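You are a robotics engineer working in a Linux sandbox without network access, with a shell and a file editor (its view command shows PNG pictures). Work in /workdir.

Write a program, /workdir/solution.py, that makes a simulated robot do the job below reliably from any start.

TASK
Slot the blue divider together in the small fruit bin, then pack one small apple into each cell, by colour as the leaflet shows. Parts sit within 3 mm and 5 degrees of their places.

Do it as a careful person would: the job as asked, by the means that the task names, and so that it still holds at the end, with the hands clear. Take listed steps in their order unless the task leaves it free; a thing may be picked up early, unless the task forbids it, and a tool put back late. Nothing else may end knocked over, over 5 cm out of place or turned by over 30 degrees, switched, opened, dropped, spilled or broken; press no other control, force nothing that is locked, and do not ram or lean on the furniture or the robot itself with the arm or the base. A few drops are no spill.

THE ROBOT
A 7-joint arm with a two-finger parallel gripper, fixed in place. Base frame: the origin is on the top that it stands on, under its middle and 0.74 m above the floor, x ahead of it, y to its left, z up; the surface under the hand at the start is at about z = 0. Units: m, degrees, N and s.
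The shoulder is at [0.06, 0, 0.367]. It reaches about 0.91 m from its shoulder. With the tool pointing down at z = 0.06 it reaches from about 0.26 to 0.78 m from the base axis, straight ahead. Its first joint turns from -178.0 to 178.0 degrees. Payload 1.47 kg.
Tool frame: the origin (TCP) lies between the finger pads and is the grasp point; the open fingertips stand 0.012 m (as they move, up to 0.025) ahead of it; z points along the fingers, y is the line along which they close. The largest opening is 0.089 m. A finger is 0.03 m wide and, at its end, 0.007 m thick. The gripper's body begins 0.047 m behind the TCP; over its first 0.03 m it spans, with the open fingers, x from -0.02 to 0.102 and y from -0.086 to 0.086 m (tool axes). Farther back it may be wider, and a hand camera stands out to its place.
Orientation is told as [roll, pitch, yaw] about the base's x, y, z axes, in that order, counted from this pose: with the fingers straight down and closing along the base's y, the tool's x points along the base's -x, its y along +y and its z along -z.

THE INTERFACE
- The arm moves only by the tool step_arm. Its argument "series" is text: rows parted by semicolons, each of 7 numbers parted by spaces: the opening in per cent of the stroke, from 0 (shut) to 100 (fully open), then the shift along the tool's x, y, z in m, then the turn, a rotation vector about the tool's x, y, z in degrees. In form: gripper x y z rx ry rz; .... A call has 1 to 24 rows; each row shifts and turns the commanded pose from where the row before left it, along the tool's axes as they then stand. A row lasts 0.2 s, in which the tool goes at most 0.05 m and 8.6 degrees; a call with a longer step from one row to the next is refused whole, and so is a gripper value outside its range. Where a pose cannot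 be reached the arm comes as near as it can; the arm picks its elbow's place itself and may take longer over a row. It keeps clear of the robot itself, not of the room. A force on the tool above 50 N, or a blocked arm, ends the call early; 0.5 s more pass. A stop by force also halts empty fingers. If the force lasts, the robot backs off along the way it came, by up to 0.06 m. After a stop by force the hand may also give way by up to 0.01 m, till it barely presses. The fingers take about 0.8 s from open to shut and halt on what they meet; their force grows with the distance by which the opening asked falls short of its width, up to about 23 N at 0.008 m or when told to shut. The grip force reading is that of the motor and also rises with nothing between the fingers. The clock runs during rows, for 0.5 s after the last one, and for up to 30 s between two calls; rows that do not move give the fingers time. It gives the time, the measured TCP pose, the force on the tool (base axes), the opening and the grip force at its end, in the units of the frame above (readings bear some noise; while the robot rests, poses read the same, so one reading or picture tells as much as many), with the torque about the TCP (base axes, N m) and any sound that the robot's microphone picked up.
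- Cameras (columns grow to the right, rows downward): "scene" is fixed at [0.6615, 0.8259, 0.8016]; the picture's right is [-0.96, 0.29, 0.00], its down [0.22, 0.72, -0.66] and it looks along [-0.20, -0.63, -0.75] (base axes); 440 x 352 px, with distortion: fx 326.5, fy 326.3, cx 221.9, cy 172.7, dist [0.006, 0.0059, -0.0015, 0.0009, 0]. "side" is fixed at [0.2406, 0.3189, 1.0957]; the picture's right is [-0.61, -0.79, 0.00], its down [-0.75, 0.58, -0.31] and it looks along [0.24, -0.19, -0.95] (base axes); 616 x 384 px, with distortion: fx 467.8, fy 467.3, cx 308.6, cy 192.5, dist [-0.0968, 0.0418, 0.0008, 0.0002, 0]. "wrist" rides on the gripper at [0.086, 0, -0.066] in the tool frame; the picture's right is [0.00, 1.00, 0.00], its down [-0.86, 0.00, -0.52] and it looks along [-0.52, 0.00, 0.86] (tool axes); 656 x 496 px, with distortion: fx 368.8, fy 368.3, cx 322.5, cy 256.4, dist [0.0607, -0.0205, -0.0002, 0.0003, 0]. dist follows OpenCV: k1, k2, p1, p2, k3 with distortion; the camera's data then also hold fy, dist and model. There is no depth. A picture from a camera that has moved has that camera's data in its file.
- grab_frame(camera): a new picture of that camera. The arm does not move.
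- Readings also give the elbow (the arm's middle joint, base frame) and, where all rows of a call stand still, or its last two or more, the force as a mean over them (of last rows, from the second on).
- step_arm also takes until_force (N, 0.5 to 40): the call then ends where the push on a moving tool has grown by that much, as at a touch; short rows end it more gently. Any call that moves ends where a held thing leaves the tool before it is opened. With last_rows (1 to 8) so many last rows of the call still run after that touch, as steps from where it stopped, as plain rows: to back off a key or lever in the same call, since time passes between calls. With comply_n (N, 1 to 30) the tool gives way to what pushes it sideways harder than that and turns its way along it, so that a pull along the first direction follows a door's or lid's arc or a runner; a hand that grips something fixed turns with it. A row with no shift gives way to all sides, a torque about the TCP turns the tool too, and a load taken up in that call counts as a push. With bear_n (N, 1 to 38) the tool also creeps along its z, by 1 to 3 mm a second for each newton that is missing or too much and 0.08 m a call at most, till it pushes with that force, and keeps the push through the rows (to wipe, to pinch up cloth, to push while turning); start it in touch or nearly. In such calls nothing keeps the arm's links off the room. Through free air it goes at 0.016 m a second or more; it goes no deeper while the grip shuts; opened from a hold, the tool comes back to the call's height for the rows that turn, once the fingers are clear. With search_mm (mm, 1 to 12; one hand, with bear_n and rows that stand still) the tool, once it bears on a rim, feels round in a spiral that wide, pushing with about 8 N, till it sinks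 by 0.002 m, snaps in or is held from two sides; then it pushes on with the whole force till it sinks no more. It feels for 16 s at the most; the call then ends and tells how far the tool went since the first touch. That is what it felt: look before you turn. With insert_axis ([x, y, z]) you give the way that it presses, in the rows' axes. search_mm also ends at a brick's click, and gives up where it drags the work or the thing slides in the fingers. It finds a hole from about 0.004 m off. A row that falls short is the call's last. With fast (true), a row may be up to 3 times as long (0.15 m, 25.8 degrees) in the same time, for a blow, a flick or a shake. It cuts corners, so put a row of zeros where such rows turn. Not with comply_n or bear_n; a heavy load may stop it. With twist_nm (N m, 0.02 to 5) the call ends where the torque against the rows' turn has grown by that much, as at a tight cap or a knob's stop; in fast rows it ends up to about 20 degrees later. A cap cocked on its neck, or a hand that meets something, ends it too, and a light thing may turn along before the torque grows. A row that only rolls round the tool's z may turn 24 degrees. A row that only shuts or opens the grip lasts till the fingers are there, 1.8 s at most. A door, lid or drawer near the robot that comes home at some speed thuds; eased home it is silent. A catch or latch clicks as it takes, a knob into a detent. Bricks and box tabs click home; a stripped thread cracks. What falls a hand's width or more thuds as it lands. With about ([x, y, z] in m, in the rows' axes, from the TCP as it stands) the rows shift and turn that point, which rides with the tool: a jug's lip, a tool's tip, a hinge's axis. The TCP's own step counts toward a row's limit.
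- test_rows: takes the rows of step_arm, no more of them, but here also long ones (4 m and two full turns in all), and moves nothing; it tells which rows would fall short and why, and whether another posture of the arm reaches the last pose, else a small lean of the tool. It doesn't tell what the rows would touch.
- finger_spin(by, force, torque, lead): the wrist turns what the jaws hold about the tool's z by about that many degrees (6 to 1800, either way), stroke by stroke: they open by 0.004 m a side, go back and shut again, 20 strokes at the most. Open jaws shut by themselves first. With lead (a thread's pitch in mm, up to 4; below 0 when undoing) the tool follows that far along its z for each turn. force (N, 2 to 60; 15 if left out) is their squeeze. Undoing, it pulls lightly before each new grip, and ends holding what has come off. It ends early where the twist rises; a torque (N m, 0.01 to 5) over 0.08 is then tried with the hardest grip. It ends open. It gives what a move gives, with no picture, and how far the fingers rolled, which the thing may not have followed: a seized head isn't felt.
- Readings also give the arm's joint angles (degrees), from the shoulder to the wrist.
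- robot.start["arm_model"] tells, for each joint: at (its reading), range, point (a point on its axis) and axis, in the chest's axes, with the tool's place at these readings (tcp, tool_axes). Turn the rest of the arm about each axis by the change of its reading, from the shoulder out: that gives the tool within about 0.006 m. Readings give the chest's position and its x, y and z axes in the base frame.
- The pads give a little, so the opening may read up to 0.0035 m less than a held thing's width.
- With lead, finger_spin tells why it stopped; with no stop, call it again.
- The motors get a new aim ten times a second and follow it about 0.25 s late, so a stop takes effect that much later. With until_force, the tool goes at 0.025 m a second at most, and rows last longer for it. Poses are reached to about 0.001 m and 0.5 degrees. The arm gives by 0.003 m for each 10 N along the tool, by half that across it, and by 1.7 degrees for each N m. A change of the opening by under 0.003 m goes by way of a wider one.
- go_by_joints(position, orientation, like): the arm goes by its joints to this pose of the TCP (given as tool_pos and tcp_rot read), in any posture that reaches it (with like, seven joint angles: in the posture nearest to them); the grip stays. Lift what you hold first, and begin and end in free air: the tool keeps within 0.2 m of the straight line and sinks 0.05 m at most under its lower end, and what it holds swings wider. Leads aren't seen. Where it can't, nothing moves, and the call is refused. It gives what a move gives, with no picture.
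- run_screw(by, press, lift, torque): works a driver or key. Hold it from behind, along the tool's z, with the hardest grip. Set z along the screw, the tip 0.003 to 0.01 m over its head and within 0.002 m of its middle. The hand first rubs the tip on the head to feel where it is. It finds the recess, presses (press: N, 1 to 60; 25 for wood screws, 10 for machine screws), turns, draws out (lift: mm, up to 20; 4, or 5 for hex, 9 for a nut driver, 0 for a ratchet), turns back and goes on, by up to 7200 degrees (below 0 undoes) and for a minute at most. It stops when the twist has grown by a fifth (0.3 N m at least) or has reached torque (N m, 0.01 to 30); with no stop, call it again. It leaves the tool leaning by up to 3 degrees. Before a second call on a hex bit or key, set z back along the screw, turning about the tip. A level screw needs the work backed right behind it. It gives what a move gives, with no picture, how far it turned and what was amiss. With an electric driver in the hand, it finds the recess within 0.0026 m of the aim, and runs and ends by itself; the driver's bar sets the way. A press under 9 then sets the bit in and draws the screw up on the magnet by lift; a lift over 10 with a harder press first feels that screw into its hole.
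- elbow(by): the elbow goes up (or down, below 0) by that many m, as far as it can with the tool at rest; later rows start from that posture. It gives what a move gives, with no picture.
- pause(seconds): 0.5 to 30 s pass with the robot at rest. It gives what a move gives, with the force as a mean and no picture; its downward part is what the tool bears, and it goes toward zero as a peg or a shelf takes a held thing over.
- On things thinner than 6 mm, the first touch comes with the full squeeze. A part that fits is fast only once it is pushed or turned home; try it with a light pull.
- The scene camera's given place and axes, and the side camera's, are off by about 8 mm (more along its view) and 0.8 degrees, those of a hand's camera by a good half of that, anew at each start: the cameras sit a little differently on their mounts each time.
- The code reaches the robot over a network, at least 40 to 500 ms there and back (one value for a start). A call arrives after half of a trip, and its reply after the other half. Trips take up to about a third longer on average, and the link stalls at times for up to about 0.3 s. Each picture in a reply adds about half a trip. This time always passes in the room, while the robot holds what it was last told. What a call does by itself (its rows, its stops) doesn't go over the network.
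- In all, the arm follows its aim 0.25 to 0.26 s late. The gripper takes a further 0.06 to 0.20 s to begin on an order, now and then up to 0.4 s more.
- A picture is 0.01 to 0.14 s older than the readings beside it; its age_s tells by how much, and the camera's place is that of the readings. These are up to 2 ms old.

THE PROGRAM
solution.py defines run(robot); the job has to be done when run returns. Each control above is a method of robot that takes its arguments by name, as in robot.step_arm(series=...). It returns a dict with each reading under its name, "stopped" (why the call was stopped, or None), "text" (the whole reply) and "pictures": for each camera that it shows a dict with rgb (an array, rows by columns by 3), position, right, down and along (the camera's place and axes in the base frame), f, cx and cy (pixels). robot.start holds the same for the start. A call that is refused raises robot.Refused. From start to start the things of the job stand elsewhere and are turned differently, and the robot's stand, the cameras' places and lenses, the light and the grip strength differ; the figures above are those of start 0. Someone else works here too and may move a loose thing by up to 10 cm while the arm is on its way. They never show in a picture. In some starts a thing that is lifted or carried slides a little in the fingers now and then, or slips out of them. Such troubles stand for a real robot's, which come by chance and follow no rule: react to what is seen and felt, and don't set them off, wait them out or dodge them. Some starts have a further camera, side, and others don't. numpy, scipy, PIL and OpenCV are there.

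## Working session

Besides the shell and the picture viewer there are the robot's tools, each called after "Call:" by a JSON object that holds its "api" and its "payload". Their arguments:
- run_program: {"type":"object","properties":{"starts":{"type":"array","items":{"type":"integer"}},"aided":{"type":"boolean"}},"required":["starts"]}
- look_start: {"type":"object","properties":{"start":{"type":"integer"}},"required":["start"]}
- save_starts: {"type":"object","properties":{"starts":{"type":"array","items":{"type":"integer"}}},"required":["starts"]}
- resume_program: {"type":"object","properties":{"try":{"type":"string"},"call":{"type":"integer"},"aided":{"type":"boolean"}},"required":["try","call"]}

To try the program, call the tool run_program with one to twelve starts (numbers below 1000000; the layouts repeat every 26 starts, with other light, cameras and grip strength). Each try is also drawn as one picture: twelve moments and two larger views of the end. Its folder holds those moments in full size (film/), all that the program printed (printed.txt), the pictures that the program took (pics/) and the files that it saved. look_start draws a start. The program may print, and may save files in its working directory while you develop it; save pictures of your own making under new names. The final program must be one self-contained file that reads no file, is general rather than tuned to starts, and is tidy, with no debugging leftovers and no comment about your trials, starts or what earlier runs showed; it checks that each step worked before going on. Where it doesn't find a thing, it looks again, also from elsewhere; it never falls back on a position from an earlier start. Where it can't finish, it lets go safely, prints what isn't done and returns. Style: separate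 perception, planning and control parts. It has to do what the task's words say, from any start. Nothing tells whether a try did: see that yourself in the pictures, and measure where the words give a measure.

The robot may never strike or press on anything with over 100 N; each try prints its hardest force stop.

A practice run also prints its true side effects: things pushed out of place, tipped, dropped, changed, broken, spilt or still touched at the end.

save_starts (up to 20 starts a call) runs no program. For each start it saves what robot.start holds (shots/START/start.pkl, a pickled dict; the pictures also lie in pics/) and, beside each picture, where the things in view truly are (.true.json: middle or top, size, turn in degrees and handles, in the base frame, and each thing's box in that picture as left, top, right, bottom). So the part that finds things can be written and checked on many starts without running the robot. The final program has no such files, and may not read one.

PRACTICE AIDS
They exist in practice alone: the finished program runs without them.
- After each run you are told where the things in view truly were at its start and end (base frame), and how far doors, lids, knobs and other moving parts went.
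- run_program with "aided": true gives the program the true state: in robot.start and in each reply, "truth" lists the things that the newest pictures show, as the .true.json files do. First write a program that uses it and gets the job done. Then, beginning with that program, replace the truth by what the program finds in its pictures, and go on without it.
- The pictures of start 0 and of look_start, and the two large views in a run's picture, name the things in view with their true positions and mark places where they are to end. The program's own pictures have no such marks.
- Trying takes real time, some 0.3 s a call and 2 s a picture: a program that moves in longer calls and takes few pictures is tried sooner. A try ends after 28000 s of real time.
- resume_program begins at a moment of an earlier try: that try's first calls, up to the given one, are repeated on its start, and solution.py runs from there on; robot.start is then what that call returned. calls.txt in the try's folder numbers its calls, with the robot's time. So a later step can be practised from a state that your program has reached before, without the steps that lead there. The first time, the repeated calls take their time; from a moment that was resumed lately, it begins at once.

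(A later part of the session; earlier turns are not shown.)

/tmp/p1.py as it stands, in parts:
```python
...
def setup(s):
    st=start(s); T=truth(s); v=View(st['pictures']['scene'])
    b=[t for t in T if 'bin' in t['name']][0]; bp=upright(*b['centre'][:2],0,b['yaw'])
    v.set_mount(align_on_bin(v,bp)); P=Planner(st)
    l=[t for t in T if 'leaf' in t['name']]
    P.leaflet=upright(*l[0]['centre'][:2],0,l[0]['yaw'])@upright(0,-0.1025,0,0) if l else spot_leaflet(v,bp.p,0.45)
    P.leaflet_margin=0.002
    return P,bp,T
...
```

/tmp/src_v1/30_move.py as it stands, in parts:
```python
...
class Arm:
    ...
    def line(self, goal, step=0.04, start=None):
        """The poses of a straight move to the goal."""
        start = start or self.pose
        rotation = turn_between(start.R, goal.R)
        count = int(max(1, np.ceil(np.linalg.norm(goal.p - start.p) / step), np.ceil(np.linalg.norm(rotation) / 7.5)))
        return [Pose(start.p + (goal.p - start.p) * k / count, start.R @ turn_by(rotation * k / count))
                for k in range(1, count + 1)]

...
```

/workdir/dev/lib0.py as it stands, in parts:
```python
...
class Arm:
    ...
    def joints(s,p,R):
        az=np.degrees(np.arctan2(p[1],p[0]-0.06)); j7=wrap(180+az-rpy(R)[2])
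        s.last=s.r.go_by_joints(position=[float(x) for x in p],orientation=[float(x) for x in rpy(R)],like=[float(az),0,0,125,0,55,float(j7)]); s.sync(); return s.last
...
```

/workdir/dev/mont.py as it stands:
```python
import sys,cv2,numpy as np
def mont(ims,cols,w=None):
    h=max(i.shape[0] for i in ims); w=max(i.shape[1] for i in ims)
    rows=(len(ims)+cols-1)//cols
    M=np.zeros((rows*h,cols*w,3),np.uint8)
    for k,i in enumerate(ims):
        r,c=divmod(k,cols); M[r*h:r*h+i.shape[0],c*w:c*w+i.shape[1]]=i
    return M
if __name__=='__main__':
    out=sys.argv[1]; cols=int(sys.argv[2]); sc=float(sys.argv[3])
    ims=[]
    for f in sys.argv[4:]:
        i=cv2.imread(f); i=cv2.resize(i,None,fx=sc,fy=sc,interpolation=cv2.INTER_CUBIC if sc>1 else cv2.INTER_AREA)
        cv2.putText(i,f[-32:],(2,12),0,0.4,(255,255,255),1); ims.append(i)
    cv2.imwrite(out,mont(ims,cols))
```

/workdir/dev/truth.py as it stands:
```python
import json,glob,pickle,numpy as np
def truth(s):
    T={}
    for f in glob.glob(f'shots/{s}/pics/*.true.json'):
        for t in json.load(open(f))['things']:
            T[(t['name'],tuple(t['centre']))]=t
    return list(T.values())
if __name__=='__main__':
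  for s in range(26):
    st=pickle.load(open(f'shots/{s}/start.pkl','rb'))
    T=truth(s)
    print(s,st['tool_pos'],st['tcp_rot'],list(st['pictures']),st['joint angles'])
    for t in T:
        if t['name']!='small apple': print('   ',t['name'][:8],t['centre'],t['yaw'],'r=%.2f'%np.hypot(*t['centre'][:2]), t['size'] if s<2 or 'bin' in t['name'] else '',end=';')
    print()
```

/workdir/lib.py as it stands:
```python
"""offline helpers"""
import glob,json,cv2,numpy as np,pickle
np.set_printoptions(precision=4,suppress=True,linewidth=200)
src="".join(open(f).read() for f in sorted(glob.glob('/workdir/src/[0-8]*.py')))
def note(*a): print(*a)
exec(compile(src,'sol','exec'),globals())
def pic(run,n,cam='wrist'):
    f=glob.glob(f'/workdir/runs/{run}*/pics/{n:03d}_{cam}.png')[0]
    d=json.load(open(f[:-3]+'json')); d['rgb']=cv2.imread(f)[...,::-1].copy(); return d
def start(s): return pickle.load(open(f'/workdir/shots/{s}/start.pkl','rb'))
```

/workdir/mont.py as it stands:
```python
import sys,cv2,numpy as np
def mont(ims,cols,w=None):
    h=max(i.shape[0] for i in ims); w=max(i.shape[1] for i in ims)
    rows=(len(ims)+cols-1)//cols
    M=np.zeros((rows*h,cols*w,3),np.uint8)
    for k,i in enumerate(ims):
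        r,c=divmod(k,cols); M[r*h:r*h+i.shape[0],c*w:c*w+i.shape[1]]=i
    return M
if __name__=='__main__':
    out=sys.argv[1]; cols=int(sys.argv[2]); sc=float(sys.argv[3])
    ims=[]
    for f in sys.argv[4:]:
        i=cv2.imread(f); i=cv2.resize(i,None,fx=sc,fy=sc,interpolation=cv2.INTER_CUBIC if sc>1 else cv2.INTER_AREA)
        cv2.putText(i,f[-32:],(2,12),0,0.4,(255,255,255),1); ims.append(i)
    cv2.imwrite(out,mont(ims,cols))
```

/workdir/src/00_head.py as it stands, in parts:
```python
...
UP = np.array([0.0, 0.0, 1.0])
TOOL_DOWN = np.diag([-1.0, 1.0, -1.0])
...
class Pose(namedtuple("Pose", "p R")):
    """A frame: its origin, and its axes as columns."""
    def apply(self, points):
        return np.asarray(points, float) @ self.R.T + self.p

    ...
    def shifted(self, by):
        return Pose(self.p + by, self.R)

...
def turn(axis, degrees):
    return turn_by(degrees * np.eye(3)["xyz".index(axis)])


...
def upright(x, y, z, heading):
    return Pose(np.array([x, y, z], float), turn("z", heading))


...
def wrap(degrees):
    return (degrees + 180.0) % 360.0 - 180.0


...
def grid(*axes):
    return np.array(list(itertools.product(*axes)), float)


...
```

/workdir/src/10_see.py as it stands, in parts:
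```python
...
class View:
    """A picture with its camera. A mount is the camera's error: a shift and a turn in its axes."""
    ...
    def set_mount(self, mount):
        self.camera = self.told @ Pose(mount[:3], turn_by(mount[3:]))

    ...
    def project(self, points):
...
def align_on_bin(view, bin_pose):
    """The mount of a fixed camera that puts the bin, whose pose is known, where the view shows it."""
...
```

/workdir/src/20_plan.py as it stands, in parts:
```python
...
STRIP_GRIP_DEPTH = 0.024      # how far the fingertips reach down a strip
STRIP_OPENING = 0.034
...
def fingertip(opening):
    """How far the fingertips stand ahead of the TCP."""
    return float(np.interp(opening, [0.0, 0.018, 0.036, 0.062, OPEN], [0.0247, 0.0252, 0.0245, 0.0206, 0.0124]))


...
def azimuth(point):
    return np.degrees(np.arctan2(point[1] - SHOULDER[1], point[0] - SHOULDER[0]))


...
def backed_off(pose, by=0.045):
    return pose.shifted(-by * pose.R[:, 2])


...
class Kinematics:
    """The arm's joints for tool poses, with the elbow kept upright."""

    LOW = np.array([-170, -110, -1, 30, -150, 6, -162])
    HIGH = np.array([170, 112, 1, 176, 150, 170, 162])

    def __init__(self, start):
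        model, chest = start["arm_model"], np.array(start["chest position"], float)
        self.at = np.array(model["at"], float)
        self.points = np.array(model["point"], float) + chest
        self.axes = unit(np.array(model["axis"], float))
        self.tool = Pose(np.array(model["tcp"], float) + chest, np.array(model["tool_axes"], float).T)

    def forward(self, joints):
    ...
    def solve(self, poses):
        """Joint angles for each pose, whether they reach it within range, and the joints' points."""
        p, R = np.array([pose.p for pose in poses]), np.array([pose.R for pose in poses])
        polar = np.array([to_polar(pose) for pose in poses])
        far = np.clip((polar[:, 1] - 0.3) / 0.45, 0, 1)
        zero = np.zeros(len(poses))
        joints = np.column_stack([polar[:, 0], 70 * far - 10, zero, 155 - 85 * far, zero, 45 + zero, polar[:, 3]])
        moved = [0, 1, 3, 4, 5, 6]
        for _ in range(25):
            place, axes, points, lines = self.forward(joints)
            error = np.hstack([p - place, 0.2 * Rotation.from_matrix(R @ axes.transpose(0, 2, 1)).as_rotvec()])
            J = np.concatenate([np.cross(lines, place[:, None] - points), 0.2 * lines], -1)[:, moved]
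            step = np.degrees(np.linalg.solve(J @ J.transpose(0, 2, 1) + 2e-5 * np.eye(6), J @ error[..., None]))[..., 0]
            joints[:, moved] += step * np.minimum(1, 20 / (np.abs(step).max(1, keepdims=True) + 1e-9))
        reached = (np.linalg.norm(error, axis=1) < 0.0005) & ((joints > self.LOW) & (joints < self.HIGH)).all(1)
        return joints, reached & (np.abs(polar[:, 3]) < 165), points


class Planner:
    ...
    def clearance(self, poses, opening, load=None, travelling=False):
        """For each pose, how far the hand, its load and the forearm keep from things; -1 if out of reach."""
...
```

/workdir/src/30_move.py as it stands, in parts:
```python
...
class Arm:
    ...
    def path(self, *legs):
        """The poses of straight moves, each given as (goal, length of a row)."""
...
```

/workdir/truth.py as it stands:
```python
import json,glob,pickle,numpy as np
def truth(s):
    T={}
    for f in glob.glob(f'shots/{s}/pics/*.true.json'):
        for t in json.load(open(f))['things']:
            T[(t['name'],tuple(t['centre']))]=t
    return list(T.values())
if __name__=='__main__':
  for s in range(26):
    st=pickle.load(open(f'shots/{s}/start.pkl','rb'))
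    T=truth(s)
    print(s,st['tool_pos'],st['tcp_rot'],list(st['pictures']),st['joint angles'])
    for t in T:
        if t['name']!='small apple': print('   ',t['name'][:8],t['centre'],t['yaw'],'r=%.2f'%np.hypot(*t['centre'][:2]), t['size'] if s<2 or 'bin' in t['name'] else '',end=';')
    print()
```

```bash
cd /workdir && python3 - <<'E'
import re
s=open('src/20_plan.py').read()
s=s.replace('''    LOW = np.array([-170, -110, -1, 30, -150, 6, -162])
    HIGH = np.array([170, 112, 1, 176, 150, 170, 162])
''','''    LOW = np.array([-170, -110, -45, 30, -150, -85, -162])
    HIGH = np.array([170, 112, 45, 177, 150, 170, 162])
    EASE = np.array([1, 1, 0.3, 1, 1, 1, 1])
''')
s=s.replace('''        moved = [0, 1, 3, 4, 5, 6]
''','')
s=s.replace('''            J = np.concatenate([np.cross(lines, place[:, None] - points), 0.2 * lines], -1)[:, moved]
            step = np.degrees(np.linalg.solve(J @ J.transpose(0, 2, 1) + 2e-5 * np.eye(6), J @ error[..., None]))[..., 0]
            joints[:, moved] += step * np.minimum(1, 20 / (np.abs(step).max(1, keepdims=True) + 1e-9))
''','''            J = np.concatenate([np.cross(lines, place[:, None] - points), 0.2 * lines], -1) * self.EASE[:, None]
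            step = np.linalg.solve(J @ J.transpose(0, 2, 1) + 2e-5 * np.eye(7), J @ error[..., None])[..., 0]
            step = np.degrees(step) * self.EASE
            joints += step * np.minimum(1, 20 / (np.abs(step).max(1, keepdims=True) + 1e-9))
''')
open('src/20_plan.py','w').write(s)
E
time python3 /tmp/p1.py; cat > /tmp/p3.py <<'E'
import sys; sys.path.insert(0,'/tmp'); sys.path.insert(0,'/workdir')
from p1 import *
for s in (0,1,15,16,19):
    P,bp,T=setup(s)
    S=sorted([t for t in T if 'divider' in t['name']],key=lambda t:(np.hypot(t['centre'][0]-.06,t['centre'][1])))
    print(s,'bin',bp.p,bp.heading,[(t['name'][0],t['centre'],t['yaw'],round(np.hypot(t['centre'][0]-.06,t['centre'][1]),3),round(wrap(t['yaw']-azimuth(t['centre'])))) for t in S])
    t=[t for t in S if t['name'][0]=='l'][-1]; sp=upright(*t['centre'],t['yaw']); top=sp.apply([0,0,.02])
    for along in (0,12,24,36,-12,-24,-36):
        hand = Pose(np.zeros(3), turn("y", along) @ TOOL_DOWN) @ Pose(-fingertip(0) * UP, np.eye(3))
        for ht in (0,180):
            o=[]
            for across in range(-50,51,2):
                pose=Pose(top-STRIP_GRIP_DEPTH*UP,turn('z',sp.heading+ht)@turn('x',across))@hand
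                ps=[pose,backed_off(pose),pose.shifted(.08*UP)]
                if P.kinematics.solve(ps)[1].all(): o.append((across,round(1000*P.clearance(ps,STRIP_OPENING).min())))
            o.sort(key=lambda v:abs(v[0])); 
            if o: print('  ',along,ht,o[:3])
E
python3 /tmp/p3.py
```

```text
 0 (  0,  0) (  0, 26) (  0,  0) (  0, 12) | 10  5  0  0  0  0  0  0  0 1.7 1.7 s
 1 ( 12, -0) NONE (  0,  0) ( 32, -0) |  0  0  0  0  0  0  0  0  0 1.9 1.7 s
 2 (  0,  0) (  0,  0) (  0,  0) (  0,  0)p10 |  0  0  0  0  0  0  0  0 10 1.0 1.6 s
 3 (  0,  0) (  0,  0) (  0,  0) (  0,  0) |  5  5  0  0  0  0  0  0  0 1.1 1.7 s
 4 (  0,  0) (  4,  8) (  0,  0) (  0,  0) | NONE  5  0  5  0  0  0  0  5 1.1 1.9 s
 5 (  0,  0) (  0,  0) (  0,  0) (  0,  0) |  0  0  5  0  0 15  0 10 25 1.1 1.9 s
 6 (  0,  0)p10 (  0,  0) ( -4, -0)p10 (  0,  0) | 10  0  5  5  0  0  0  0  0 1.0 1.8 s
 7 (  0,  0) (  0,  0) (  0,  0) (  0,  0) |  0  0  0  0  0  5  0  0 15 1.2 1.9 s
 8 (  0,  0) ( 16, -0) (  0,  0) (  0,  0) | 10  5  0  0  0  0  0  0  0 1.2 2.0 s
 9 (  0,  0) (  0,  0) (  0,  0) (  0,  0) |  0  0  0  0  0  5  0  0 15 1.1 1.8 s
10 (  0,  0) (  0,  0) (  0,  0) (  0,  0)p10 | 10 NONE  5  0  0  0  0  0  5 1.1 1.8 s
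11 (  0,  0) (  0,  0) (  0,  0) (  0,  0) |  0  0  0  0  0  5  0  0 10 1.1 1.9 s
12 (  0,  0) (  0,  0) (  0,  0) (  0,  0) |  5  0  0  0  0  5  0  0 10 1.1 1.9 s
13 (  0,  0) (  0,  0) (  0,  0) (  0,  0) | NONE 10  0  0  0  0  0  0  0 1.1 2.1 s
14 (  0,  0) (  0, 18) (  0,  0) (  0,  4) | 10 10  5  0  0  0  0  0  0 1.4 2.1 s
15 ( 16, -0) NONE (  0,  0) ( 20, 12) |  0 10 NONE  0  0  0  0  0  0 2.2 2.0 s
16 (  4, -0) ( 24, 16) (  0,  0) ( 20,  2) |  5  5  0  0  0  0  0  0  0 1.5 1.8 s
17 (  0,  0) (  0,  0) (  0,  0) (  0,  0) |  0  0  5  0  0 10  0  0 15 1.1 1.8 s
18 (  0,  0) (  0,  0) (  0,  0) (  0,  0) |  0  0  5  0  0 10  0  5 30 1.1 1.9 s
19 (  0,  0) (  0, 22) (  0,  0) (  0,  8) |  0  0  0  0  0  0  0  0  0 1.6 1.6 s
20 (  0,  0) (  4, 16) (  0,  0) (  0,  4) |  0  5 10  0  0  0  0  0  0 1.3 1.9 s
21 (  0,  0) ( 28, -0) (  0,  0) (  8, -0) | 10  5  0  0  0  0  0  0  0 1.1 1.7 s
22 (  0,  0) (  0,  0) (  0,  0) (  0,  0) |  0  0  0  0  0  0  0  5 15 1.1 1.7 s
23 (  0,  0) (  0,  0) (  0,  0) (  0,  0)p10 | 10  0  0  5  0  5  5  0  5 1.0 1.6 s
24 (  0,  0) (  0, 18) (  0,  0) (  0,  4) |  0  0  0  0  0  0  0  0  0 1.3 1.8 s
25 ( -4,  0) (  0,  0) (  0,  0) (  0,  0) |  0  0  0  0  0 25  0  0 15 1.2 2.2 s
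0 bin [0.56  0.144 0.   ] -45.0 [('s', [0.61, 0.363, 0.03], -53.0, np.float64(0.659), -86), ('l', [0.653, 0.395, 0.03], -53.0, np.float64(0.713), -87), ('s', [0.696, 0.428, 0.03], -53.0, np.float64(0.767), -87), ('l', [0.739, 0.461, 0.03], -53.0, np.float64(0.821), -87)]
   0 0 [(26, 16), (28, 13), (30, 10)]
   0 180 [(-26, 16), (-28, 13), (-30, 10)]
   12 0 [(30, 5), (32, 2), (34, -1)]
   12 180 [(-28, 8), (-30, 5), (-32, 2)]
   24 0 [(36, -11), (38, -14), (40, -17)]
   24 180 [(-32, -5), (-34, -8), (-36, -11)]
   -12 0 [(28, 8), (30, 5), (32, 2)]
   -12 180 [(-30, 5), (-32, 2), (-34, -1)]
   -24 0 [(32, -16), (34, -17), (36, -18)]
   -24 180 [(-36, -18), (-38, -19), (-40, -20)]
   -36 0 [(42, -42), (44, -42), (46, -42)]
1 bin [ 0.416 -0.265  0.   ] -22.0 [('s', [0.665, -0.383, 0.03], -74.0, np.float64(0.716), -42), ('l', [0.717, -0.368, 0.03], -74.0, np.float64(0.753), -45), ('s', [0.769, -0.353, 0.03], -74.0, np.float64(0.792), -48), ('l', [0.821, -0.338, 0.03], -74.0, np.float64(0.833), -50)]
   12 180 [(-30, 5), (-32, 2), (-34, -1)]
   24 180 [(-22, 9), (-24, 6), (-26, 3)]
   36 180 [(-16, 6), (-18, 3), (-20, 1)]
   -12 0 [(30, 5), (32, 2), (34, -1)]
   -24 0 [(22, -11), (24, -12), (26, -13)]
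   -36 0 [(16, -36), (18, -37), (20, -37)]
15 bin [0.584 0.12  0.   ] -135.0 [('s', [0.704, 0.277, 0.03], -36.0, np.float64(0.701), -59), ('l', [0.735, 0.321, 0.03], -36.0, np.float64(0.747), -61), ('s', [0.767, 0.365, 0.03], -36.0, np.float64(0.796), -63), ('l', [0.798, 0.409, 0.03], -36.0, np.float64(0.844), -65)]
   0 0 [(42, -9)]
   0 180 [(-42, -9), (-44, -12), (-46, -15)]
   12 180 [(-34, -1), (-36, -4), (-38, -7)]
   24 180 [(-30, -2), (-32, -5), (-34, -8)]
   36 180 [(-32, -15), (-34, -17), (-36, -20)]
   -12 0 [(34, -1), (36, -4), (38, -7)]
   -24 0 [(30, -15), (32, -16), (34, -17)]
   -36 0 [(32, -40), (34, -40), (36, -41)]
16 bin [ 0.437 -0.257  0.   ] -4.0 [('s', [0.659, -0.328, 0.03], -80.0, np.float64(0.683), -51), ('l', [0.712, -0.318, 0.03], -80.0, np.float64(0.725), -54), ('s', [0.765, -0.308, 0.03], -80.0, np.float64(0.769), -56), ('l', [0.818, -0.298, 0.03], -80.0, np.float64(0.814), -59)]
   0 0 [(30, 10), (32, 7), (34, 4)]
   0 180 [(-30, 10), (-32, 7), (-34, 4)]
   12 180 [(-22, 17), (-24, 14), (-26, 11)]
   24 180 [(-16, 17), (-18, 14), (-20, 11)]
   36 180 [(-14, 8), (-16, 6), (-18, 3)]
   -12 0 [(22, 14), (24, 13), (26, 11)]
   -12 180 [(-50, -26)]
   -24 0 [(16, -9), (18, -10), (20, -10)]
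   -36 0 [(14, -35), (16, -36), (18, -37)]
19 bin [ 0.415 -0.317  0.   ] 169.0 [('s', [0.67, -0.201, 0.03], -106.0, np.float64(0.642), -88), ('l', [0.722, -0.216, 0.03], -106.0, np.float64(0.696), -88), ('s', [0.773, -0.23, 0.03], -106.0, np.float64(0.749), -88), ('l', [0.825, -0.245, 0.03], -106.0, np.float64(0.803), -88)]
   0 0 [(22, 22), (24, 19), (26, 16)]
   0 180 [(-22, 22), (-24, 19), (-26, 16)]
   12 0 [(24, 14), (26, 11), (28, 8)]
   12 180 [(-22, 17), (-24, 14), (-26, 11)]
   24 0 [(28, 0), (30, -2), (32, -5)]
   24 180 [(-26, 3), (-28, 0), (-30, -2)]
   36 180 [(-34, -17), (-36, -20), (-38, -22)]
   -12 0 [(22, 14), (24, 13), (26, 11)]
   -12 180 [(-24, 13), (-26, 11), (-28, 8)]
   -24 0 [(26, -13), (28, -14), (30, -15)]
   -24 180 [(-28, -14), (-30, -15), (-32, -16)]
   -36 0 [(34, -40), (36, -41), (38, -41)]
   -36 180 [(-40, -42), (-42, -42), (-44, -42)]
real	1m25.241s
user	1m27.341s
sys	0m0.152s
```

```bash
cd /workdir && ls runs dev && for f in dev/e*.py; do echo "== $f"; head -c 1500 $f | tail -c 1200; echo; done | head -150
```

```text
dev:
cnt
col.py
e1.py
e2.py
e3.py
e4.py
e5.py
fit0.py
kin.py
lib0.py
meas.py
meas2.py
mock.py
mont.py
ref.pkl
t_scene.py
truth.py
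vis0.py
x0.pkl

runs:
003_start2
004_start2
005_start0
006_start0
007_start0
007_start26
007_start52
009_start2
010_start2
010_start27
010_start32
010_start41
010_start59
010_start63
011_start2
011_start27
011_start41
011_start59
012_start0
013_start0
== dev/e1.py
def run(robot):
    print(os.getcwd(),os.listdir('.'),os.path.exists('/workdir/truth.py'))
    a=Arm(robot); print(type(robot.start['truth']),[ (t['name'],t['centre']) for t in robot.start['truth']])
    b=things(robot.start,'small fruit bin')[0]; c=np.array(b['centre'])
    a.line(a.p+[0,0,0.02]); a.show(); print(a.last['text'])
    for yaw,dist,tilt,off in [(95,0.36,31,0),(95,0.36,10,0),(185,0.3,10,0)]:
        p,R=look_pose(c,yaw,dist,tilt); a.joints(p,R); a.show(); r=a.snap()
    print(r['text'], r.keys())
    for t,yaw,tilt in [(c+Rz(95)@[0.135,0.038,0],95,-10),(c+Rz(95)@[0.135,0.038,0],95,25),(c+Rz(95)@[0.043,0.12,0],185,-10)]:
        p,R=look_pose(t,yaw,0.2,tilt); print(p); a.joints(p,R); a.show(); a.snap()
    a.line(a.p+[0,0,0.1])
    s=np.array([0.353,0.152,0.03])
    for yaw,dist,tilt in [(121,0.3,0),(121,0.24,-20),(211,0.28,15)]:
        p,R=look_pose(s,yaw,dist,tilt); print(p); a.joints(p,R); a.show(); a.snap()
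    a.line(a.p+[0,0,0.1],grip=0,hold=5); a.show(); a.snap(); a.snap('scene'); a.snap('side')
    a.save()

== dev/e2.py
y=-53
    a.line(a.p+[0,0,0.02])
    a.joints([0.42,0.40,0.2],Rof([0,0,sy]));a.show()
    for g in (100,70,40,20,0):
        a.line([0.42,0.40,0.04],grip=g,hold=3); a.line([0.42,0.40,0.0],until_force=3,step=0.002);a.show('touch %d'%g);a.sync()
        a.line([0.42,0.40,0.04])
    a.line([0.42,0.40,0.12],grip=30)
    a.line([c[0],c[1],0.12]);a.show();a.snap()
    a.line([c[0],c[1],0.053],hold=1);a.show();a.snap()
    a.line(a.p,grip=0);a.show('shut');a.snap()
    # rack looseness: pull sideways lightly
    n=Rz(sy)@[0,-1,0]
    p0=a.p.copy()
    for k in range(1,5):
        a.line(p0+n*0.002*k,hold=2);a.show('pull')
    print([(t['name'],t['centre'],t['tilt']) for t in a.snap('scene')['truth'] if 'strip' in t['name']])
    a.line(p0,hold=2);a.show()
    a.line(p0+[0,0,0.03],step=0.01,hold=2);a.show('lift');a.line(p0+[0,0,0.1]);a.snap()
    t=B+Rz(by)@[0,0.039,0]
    a.line(t+[0,0,0.15],Rof([0,0,by]));a.line(t+[0,0,0.105],hold=2);a.show();a.snap()
    for z in np.arange(0.1,0.044,-0.005):
        r=a.line(t+[0,0,z],step=0.003,hold=2,until_force=10);a.show('ins')
        if r['stopped']:break
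    a.snap();a.line(a.p,grip=25);a.line(a.p+[0,0,0.15]);a.snap();a.snap('side')
    a.save()

== dev/e3.py
ross,side=0):
    return Rz(sy)@Rot.from_euler('x',cross,degrees=True).as_matrix()@Rot.from_euler('y',side,degrees=True).as_matrix()@R0
def tr(a,cam='side'):
    T=a.snap(cam)['truth']
    return [(t['name'][:5],t['centre'],t['tilt']) for t in T if 'strip' in t['name'] and t['name'][:5]!='short']
def run(robot):
    a=Arm(robot)
    t=max(things(robot.start,'long divider strip'),key=lambda t:t['centre'][0])
    c=np.array(t['centre'])+[0,0,.02];sy=t['yaw'];n=Rz(sy)@[0,1,0]
    h={0:.009,1:.014,2:.02}[[0.3194].index(0.3194) if False else int(open('/workdir/dev/cnt').read())]
    k=int(open('/workdir/dev/cnt').read());open('/workdir/dev/cnt','w').write(str(k+1))
    a.line(a.p+[0,0,0.02])
    R=lean_R(sy,32);a.joints(c-0.025*R[:,2]+[0,0,0.08]-n*0.02,R)
    R=lean_R(sy,28)
    p=c-[0,0,h]-0.025*R[:,2]
    a.line(p-0.04*R[:,2],R,grip=35,hold=2);a.sync();a.line(p-0.02*R[:,2],R,hold=2);a.sync();a.line(p,R,hold=2);a.sync();a.line(p,R,hold=2);print(h,a.last['joint angles'])
    a.line(a.p,grip=0,hold=2);print(a.last['ft_force'],a.last['gripper_width'],tr(a))
    for k in range(1,6):
        a.line(p+[0,0,0.007*k],hold=2);print(a.last['ft_force'],a.last['gripper_width'],tr(a))
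    a.snap()

== dev/e4.py
, near=None, **w):
        self.travel(self.planner.view_pose(target, distance, near or self.arm.pose, **w))
    try:
        T = {t["name"]: t for t in robot.start["truth"]}
        b = T["small fruit bin"]; bp = np.array([*b["centre"][:2], 0.0])
        scene = View(robot.start["pictures"]["scene"])
        scene.set_mount(align_on_bin(scene, upright(*bp, b["yaw"])))
        leaflet = spot_leaflet(scene, bp, 0.45)
        self.planner.leaflet, self.planner.leaflet_margin = leaflet, 0.03
        self.arm.move(self.arm.pose.at_height(0.36))
        first = Pose(bp + 0.36 * UP, tool_axes(azimuth(bp) + 90 * np.sign(to_polar(self.arm.pose)[3]) * -1 + 180))
        self.arm.swing_to(first, self.planner.kinematics.solve([first])[0][0])
        sg = np.sign(to_polar(self.arm.pose)[3])
        for k, (wrist, distance, aside, lean_cost) in enumerate(((90, .36, 0, .03), (90, .33, .12, .03), (90, .33, -.12, .03), (90, .2, 0, .3),
                                                   (0, .33, .12, .03), (0, .33, -.12, .03), (0, .2, 0, .3), (0, .2, 0, .03), (-90, .2, 0, .3),
                                                   (-90, .33, .12, .03), (-90, .33, -.12, .03), (-90, .4, 0, .03))):
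      
== dev/e5.py

def run(robot):
    np.set_printoptions(precision=2, suppress=True, linewidth=200)
    f = open("log.txt", "w")
    job = Job(robot); arm = job.arm
    arm.move(arm.pose.at_height(0.36))
    top = from_polar([10, 0.42, 0.33, -53, 0, 0])
    arm.swing_to(top, job.planner.kinematics.solve([top])[0][0])
    def go(series, **k):
        r = robot.step_arm(series=series, **k); arm.take(r)
        print("%-34s" % series[:34], np.array(r["tool_pos"]) * 1000, r["tcp_rot"], ref.local(arm.pose.p) * 1000, turn_between(ref.R, arm.pose.R), r["joint angles"], file=f, flush=True)
    for row, n in (("0.0002 0 0 0 0 0", 12), ("0.0007 0 0 0 0 0", 8), ("0 0 0 0 0 0.1", 8), ("0 0 0 0 0 0.35", 6), ("0 0 0 0.35 0 0", 6), ("0 0 0.0033 0 0 0", 6)):
        ref = arm.pose
        for k in range(n): go("100 " + row)
    ref = arm.pose
    for k in range(3): go(";".join(["100 0.0002 0 0 0 0 0.1"] * 12))
    f.close()
```

```bash
cd /workdir && ls runs/007_start52 runs/007_start52/* | head -60; cat runs/007_start52/printed.txt | cut -c1-250
```

```text
runs/007_start52/calls.txt
runs/007_start52/film.png
runs/007_start52/printed.txt
runs/007_start52/solution.py

runs/007_start52:
calls.txt
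film
film.png
pics
printed.txt
solution.py

runs/007_start52/film:
00_0s.png
01_0s.png
02_7s.png
03_7s.png
04_12s.png
05_12s.png
06_19s.png
07_19s.png
08_26s.png
09_26s.png
10_27s.png
11_27s.png

runs/007_start52/pics:
000_scene.json
000_scene.png
000_side.json
000_side.png
000_wrist.json
000_wrist.png
010_side.json
010_side.png
012_side.json
012_side.png
015_side.json
015_side.png
017_side.json
017_side.png
019_side.json
019_side.png
022_side.json
022_side.png
023_wrist.json
023_wrist.png
0.02 [33.0, 81.6, 2.0, 41.9, -0.2, 28.5, -93.9]
[-1.5, -0.9, -0.1] 0.0062 [('long ', [0.737, 0.46, 0.031], 17), ('long ', [0.654, 0.397, 0.03], 0), ('strip', [0.676, 0.414, 0.012], 0)]
[-0.7, -0.1, 0.6] 0.0046 [('long ', [0.738, 0.461, 0.037], 22), ('long ', [0.656, 0.399, 0.032], 2), ('strip', [0.678, 0.416, 0.015], 2)]
[-0.7, 0.0, -1.9] 0.0031 [('long ', [0.739, 0.461, 0.045], 27), ('long ', [0.657, 0.4, 0.035], 4), ('strip', [0.681, 0.417, 0.019], 4)]
[0.7, 0.0, -0.3] 0.0028 [('long ', [0.739, 0.461, 0.052], 28), ('long ', [0.66, 0.402, 0.03], 0), ('strip', [0.681, 0.418, 0.012], 0)]
[0.0, -0.3, -1.0] 0.0028 [('long ', [0.739, 0.461, 0.059], 28), ('long ', [0.66, 0.402, 0.03], 0), ('strip', [0.681, 0.418, 0.012], 0)]
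[0.0, -0.1, 0.3] 0.0028 [('long ', [0.739, 0.461, 0.066], 28), ('long ', [0.66, 0.402, 0.03], 0), ('strip', [0.681, 0.418, 0.012], 0)]
```

View /workdir/runs/007_start52/film.png

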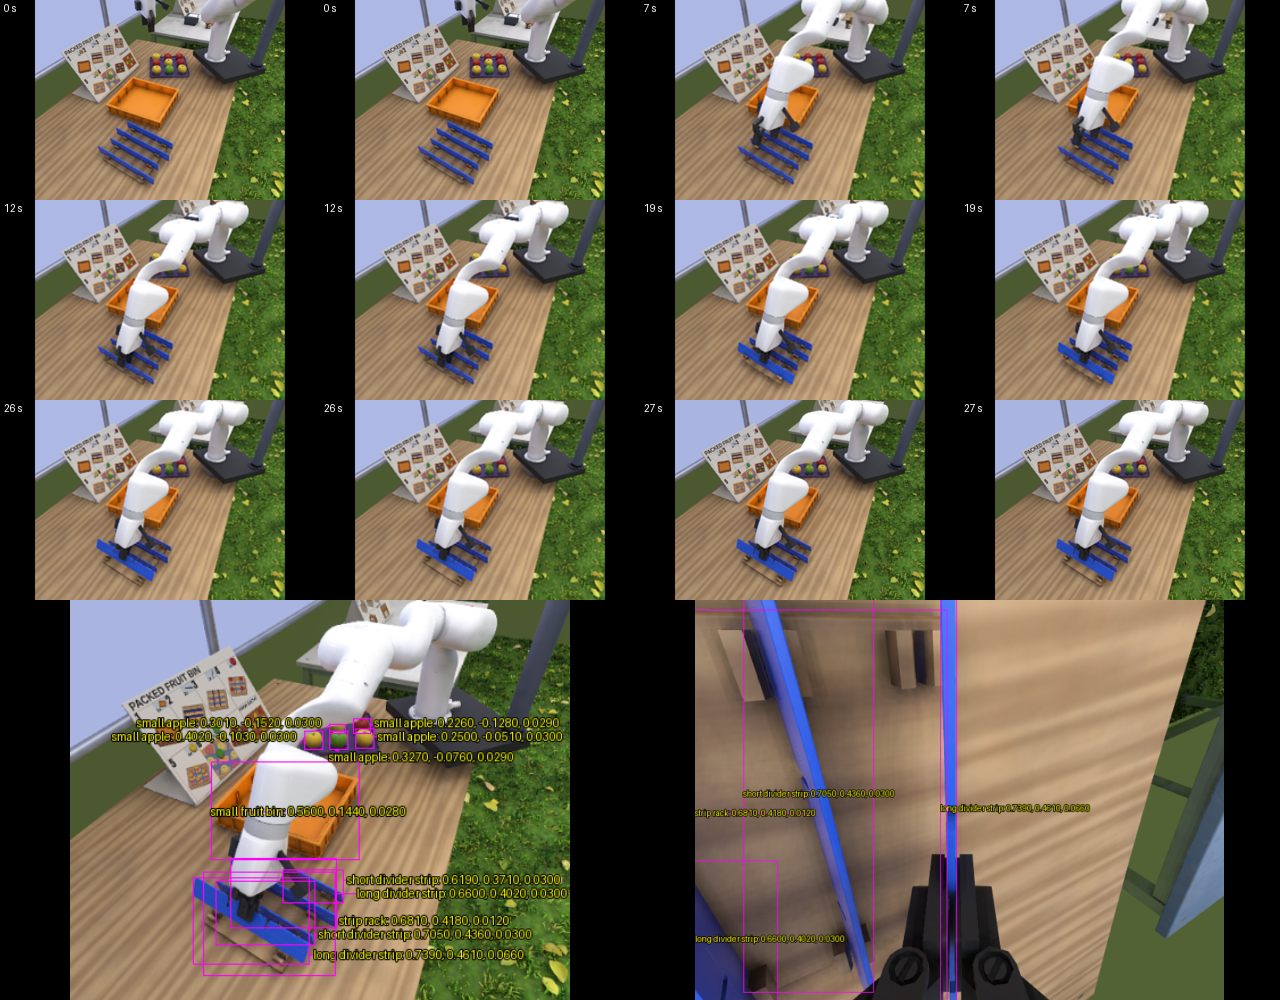

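```bash
cd /workdir && ls shots/4/pics shots/13/pics shots/15/pics shots/10/pics; python3 mont.py /tmp/m.png 2 2 shots/4/pics/*scene.png shots/13/pics/*scene.png shots/15/pics/*scene.png shots/10/pics/*scene.png; python3 - <<'E'
from truth import truth
for s in (4,10,13,15,14,8):
    print(s,[t['centre'][:2] for t in truth(s) if t['name']=='small apple'])
E
```

```text
shots/10/pics:
000_scene.json
000_scene.png
000_scene.true.json
000_side.json
000_side.png
000_side.true.json
000_wrist.json
000_wrist.png
000_wrist.true.json

shots/13/pics:
000_scene.json
000_scene.png
000_scene.true.json
000_side.json
000_side.png
000_side.true.json
000_wrist.json
000_wrist.png
000_wrist.true.json

shots/15/pics:
000_scene.json
000_scene.png
000_scene.true.json
000_side.json
000_side.png
000_side.true.json
000_wrist.json
000_wrist.png
000_wrist.true.json

shots/4/pics:
000_scene.json
000_scene.png
000_scene.true.json
000_side.json
000_side.png
000_side.true.json
000_wrist.json
000_wrist.png
000_wrist.true.json
4 [[0.137, -0.133], [0.106, -0.207], [0.075, -0.28], [0.211, -0.163], [0.179, -0.237], [0.147, -0.311], [0.284, -0.196], [0.254, -0.27], [0.222, -0.342]]
10 [[0.225, -0.086], [0.17, -0.145], [0.116, -0.202], [0.284, -0.14], [0.228, -0.198], [0.172, -0.257], [0.459, -0.246], [0.287, -0.255], [0.232, -0.312]]
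13 [[0.078, -0.172], [-0.001, -0.188], [-0.078, -0.202], [0.093, -0.251], [0.014, -0.265], [-0.065, -0.279], [0.183, -0.378], [0.028, -0.345], [-0.05, -0.359]]
15 [[0.312, 0.054], [0.265, -0.012], [0.219, -0.076], [0.377, 0.008], [0.33, -0.057], [0.282, -0.123], [0.441, -0.041], [0.395, -0.106], [0.348, -0.169]]
14 [[0.236, -0.081], [0.186, -0.144], [0.136, -0.206], [0.298, -0.131], [0.248, -0.193], [0.196, -0.256], [0.36, -0.183], [0.31, -0.245], [0.26, -0.306]]
8 [[0.089, -0.186], [0.012, -0.209], [-0.064, -0.23], [0.112, -0.263], [0.034, -0.284], [-0.044, -0.306], [0.132, -0.34], [0.056, -0.363], [-0.02, -0.384]]
```

View /tmp/m.png

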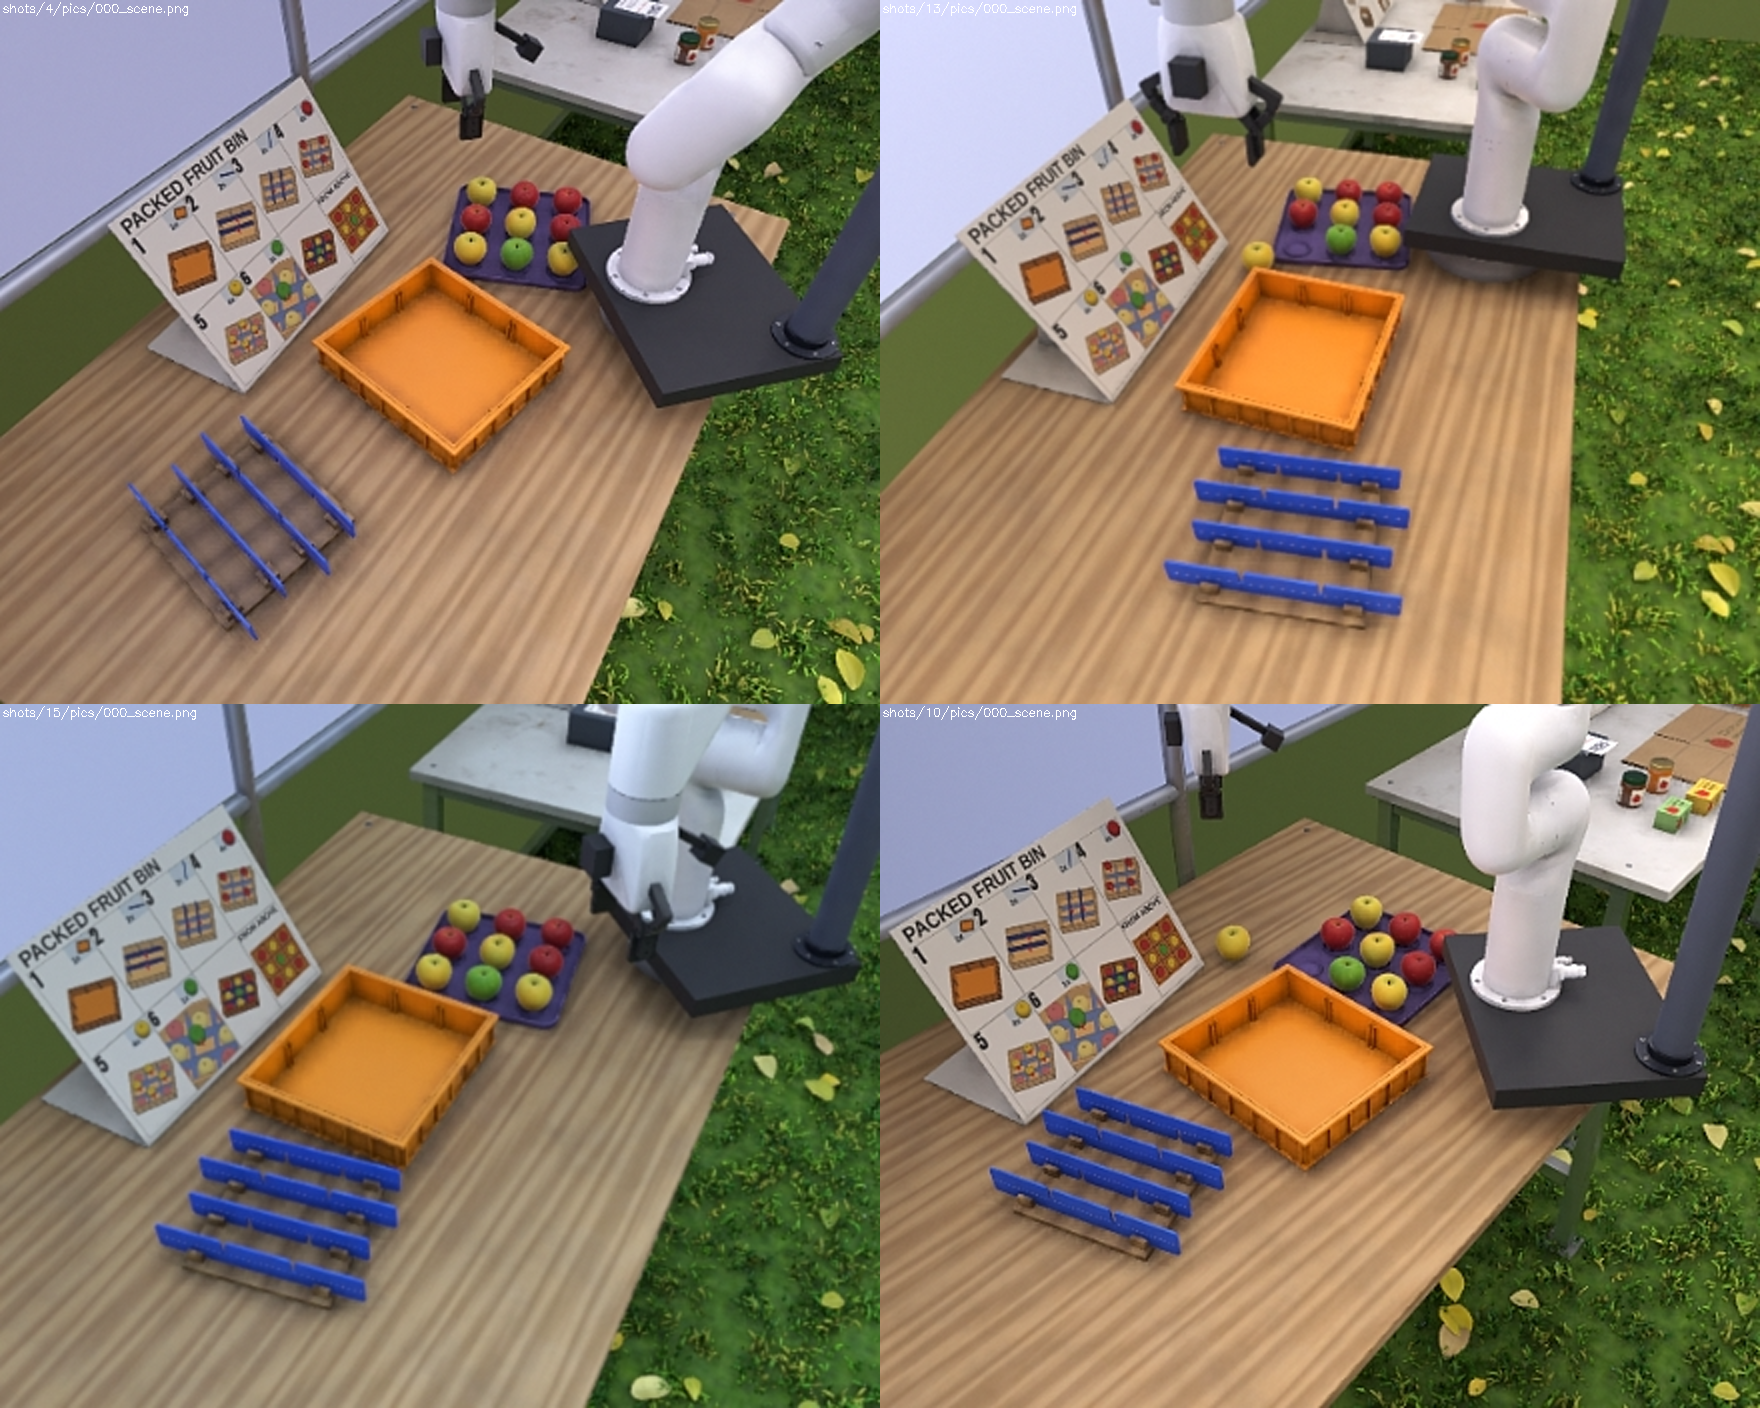

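```bash
cd /workdir && cat > /tmp/pl.py <<'E'
import sys; sys.path.insert(0,'/workdir')
from lib import *
from truth import truth
# fit plate (x0,x1,y0,y1,ztop,zbot) to dark silhouettes in many pictures
ims=[]
def draw(s,cam,box):
    st=start(s); T=truth(s); v=View(st['pictures'][cam]); b=[t for t in T if 'bin' in t['name']][0]; bp=upright(*b['centre'][:2],0,b['yaw'])
    v.set_mount(align_on_bin(v,bp))
    C=grid(*np.array(box).T); px=v.project(C); c=px.mean(0).astype(int)
    im=cv2.resize(np.clip(255*(v.rgb/255)**0.6,0,255).astype(np.uint8)[...,::-1],None,fx=4,fy=4,interpolation=cv2.INTER_CUBIC)
    for i in range(8):
        for j in range(i):
            if (C[i]!=C[j]).sum()==1: cv2.line(im,tuple(((px[i]+.5)*4).astype(int).tolist()),tuple(((px[j]+.5)*4).astype(int).tolist()),(0,255,0),1)
    im=np.pad(im,((400,400),(400,400),(0,0)))
    return im[c[1]*4+100:c[1]*4+700,c[0]*4+70:c[0]*4+730]
box=eval(sys.argv[1])
r=[np.hstack([draw(s,c,box) for s in (4,13,10)]) for c in ('scene','side')]
cv2.imwrite('/tmp/m.png',np.vstack(r))
E
python3 /tmp/pl.py "((-0.12,-0.125,0.07),(0.15,0.215,0.1))"
```

```text
(no output)
```

View /tmp/m.png

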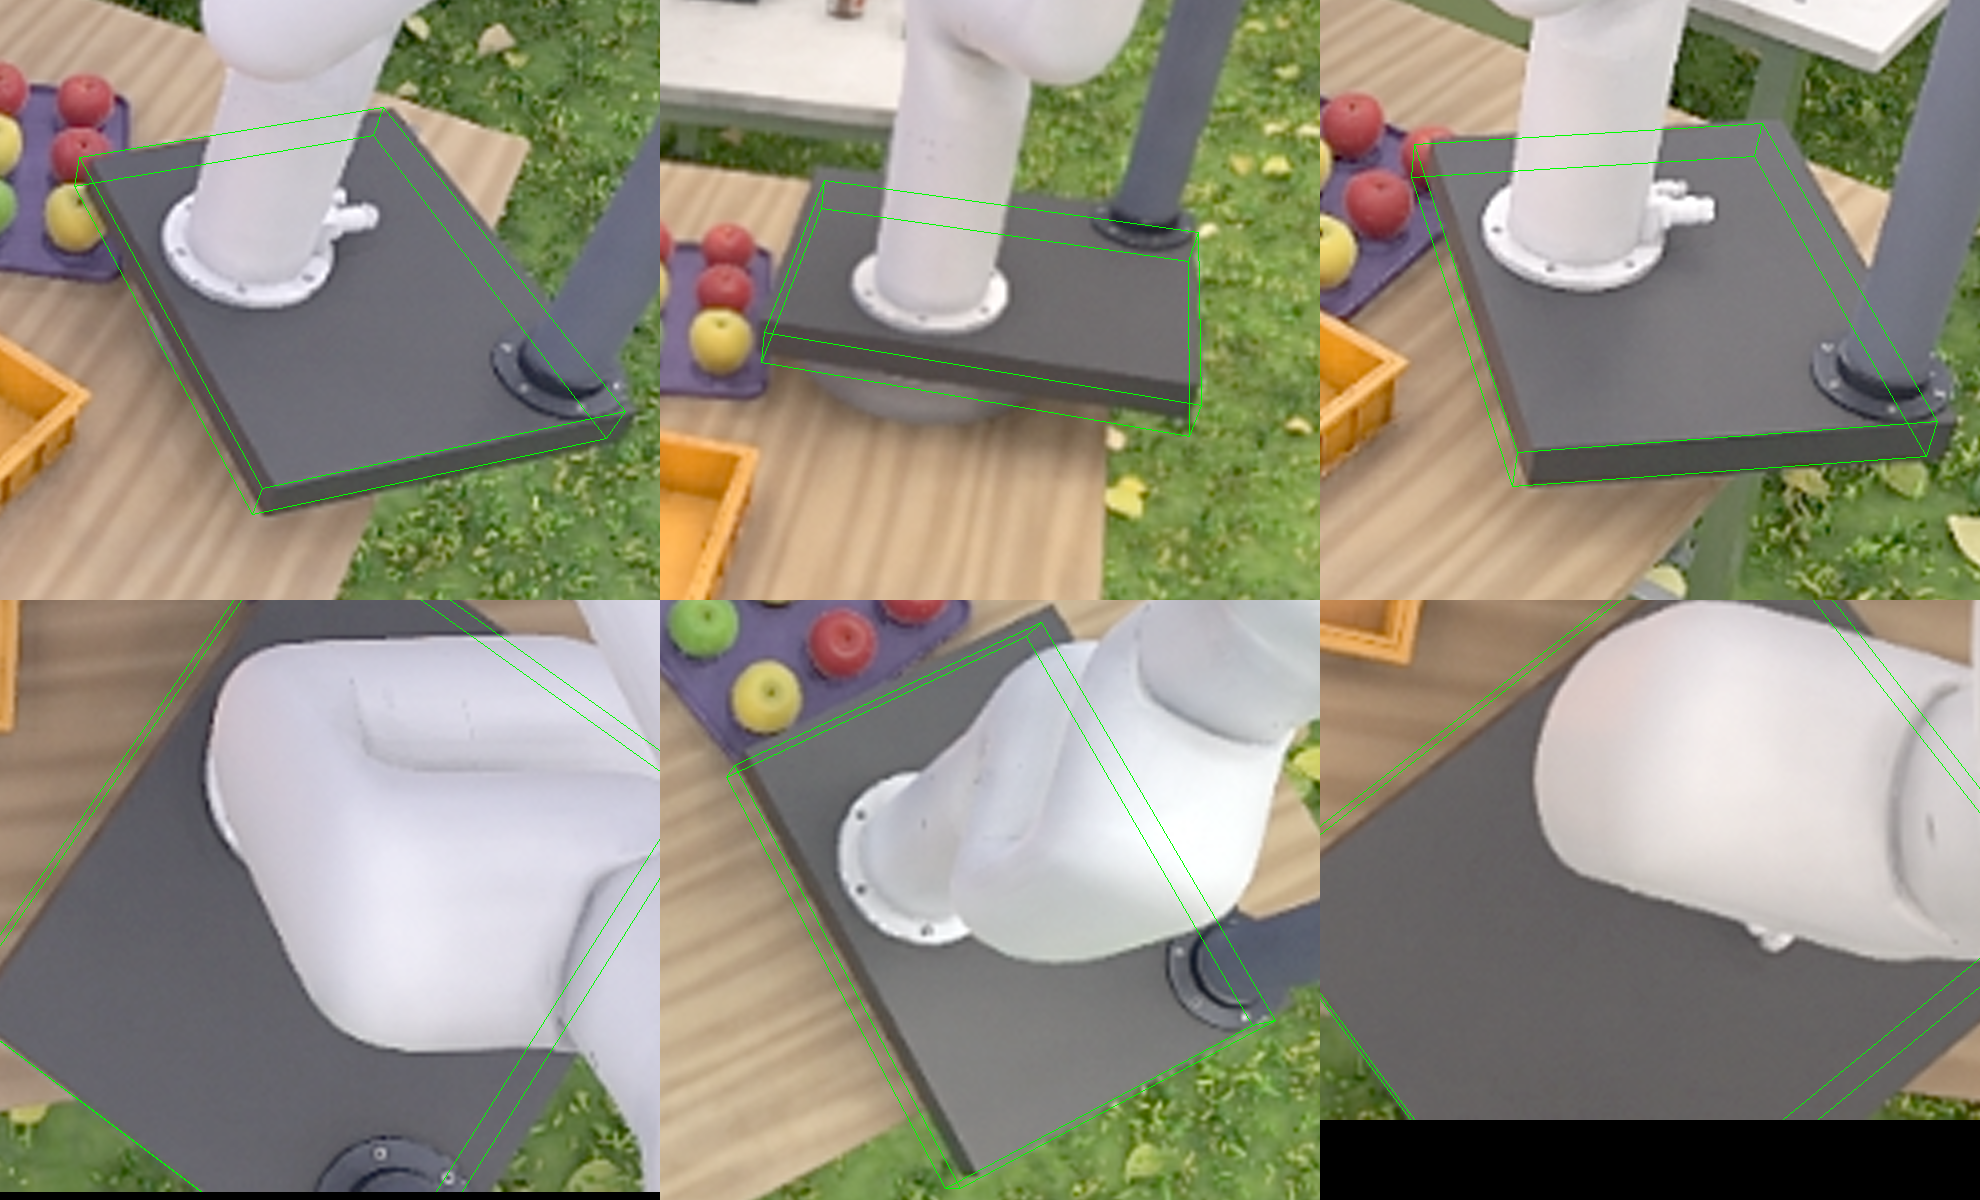

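```bash
cd /workdir && python3 /tmp/pl.py "((-0.138,-0.125,0.07),(0.138,0.215,0.1))" && python3 -c "
import cv2; a=cv2.imread('/tmp/m.png'); cv2.imwrite('/tmp/m.png',cv2.resize(a,None,fx=.7,fy=.7,interpolation=cv2.INTER_AREA))"
```

```text
(no output)
```

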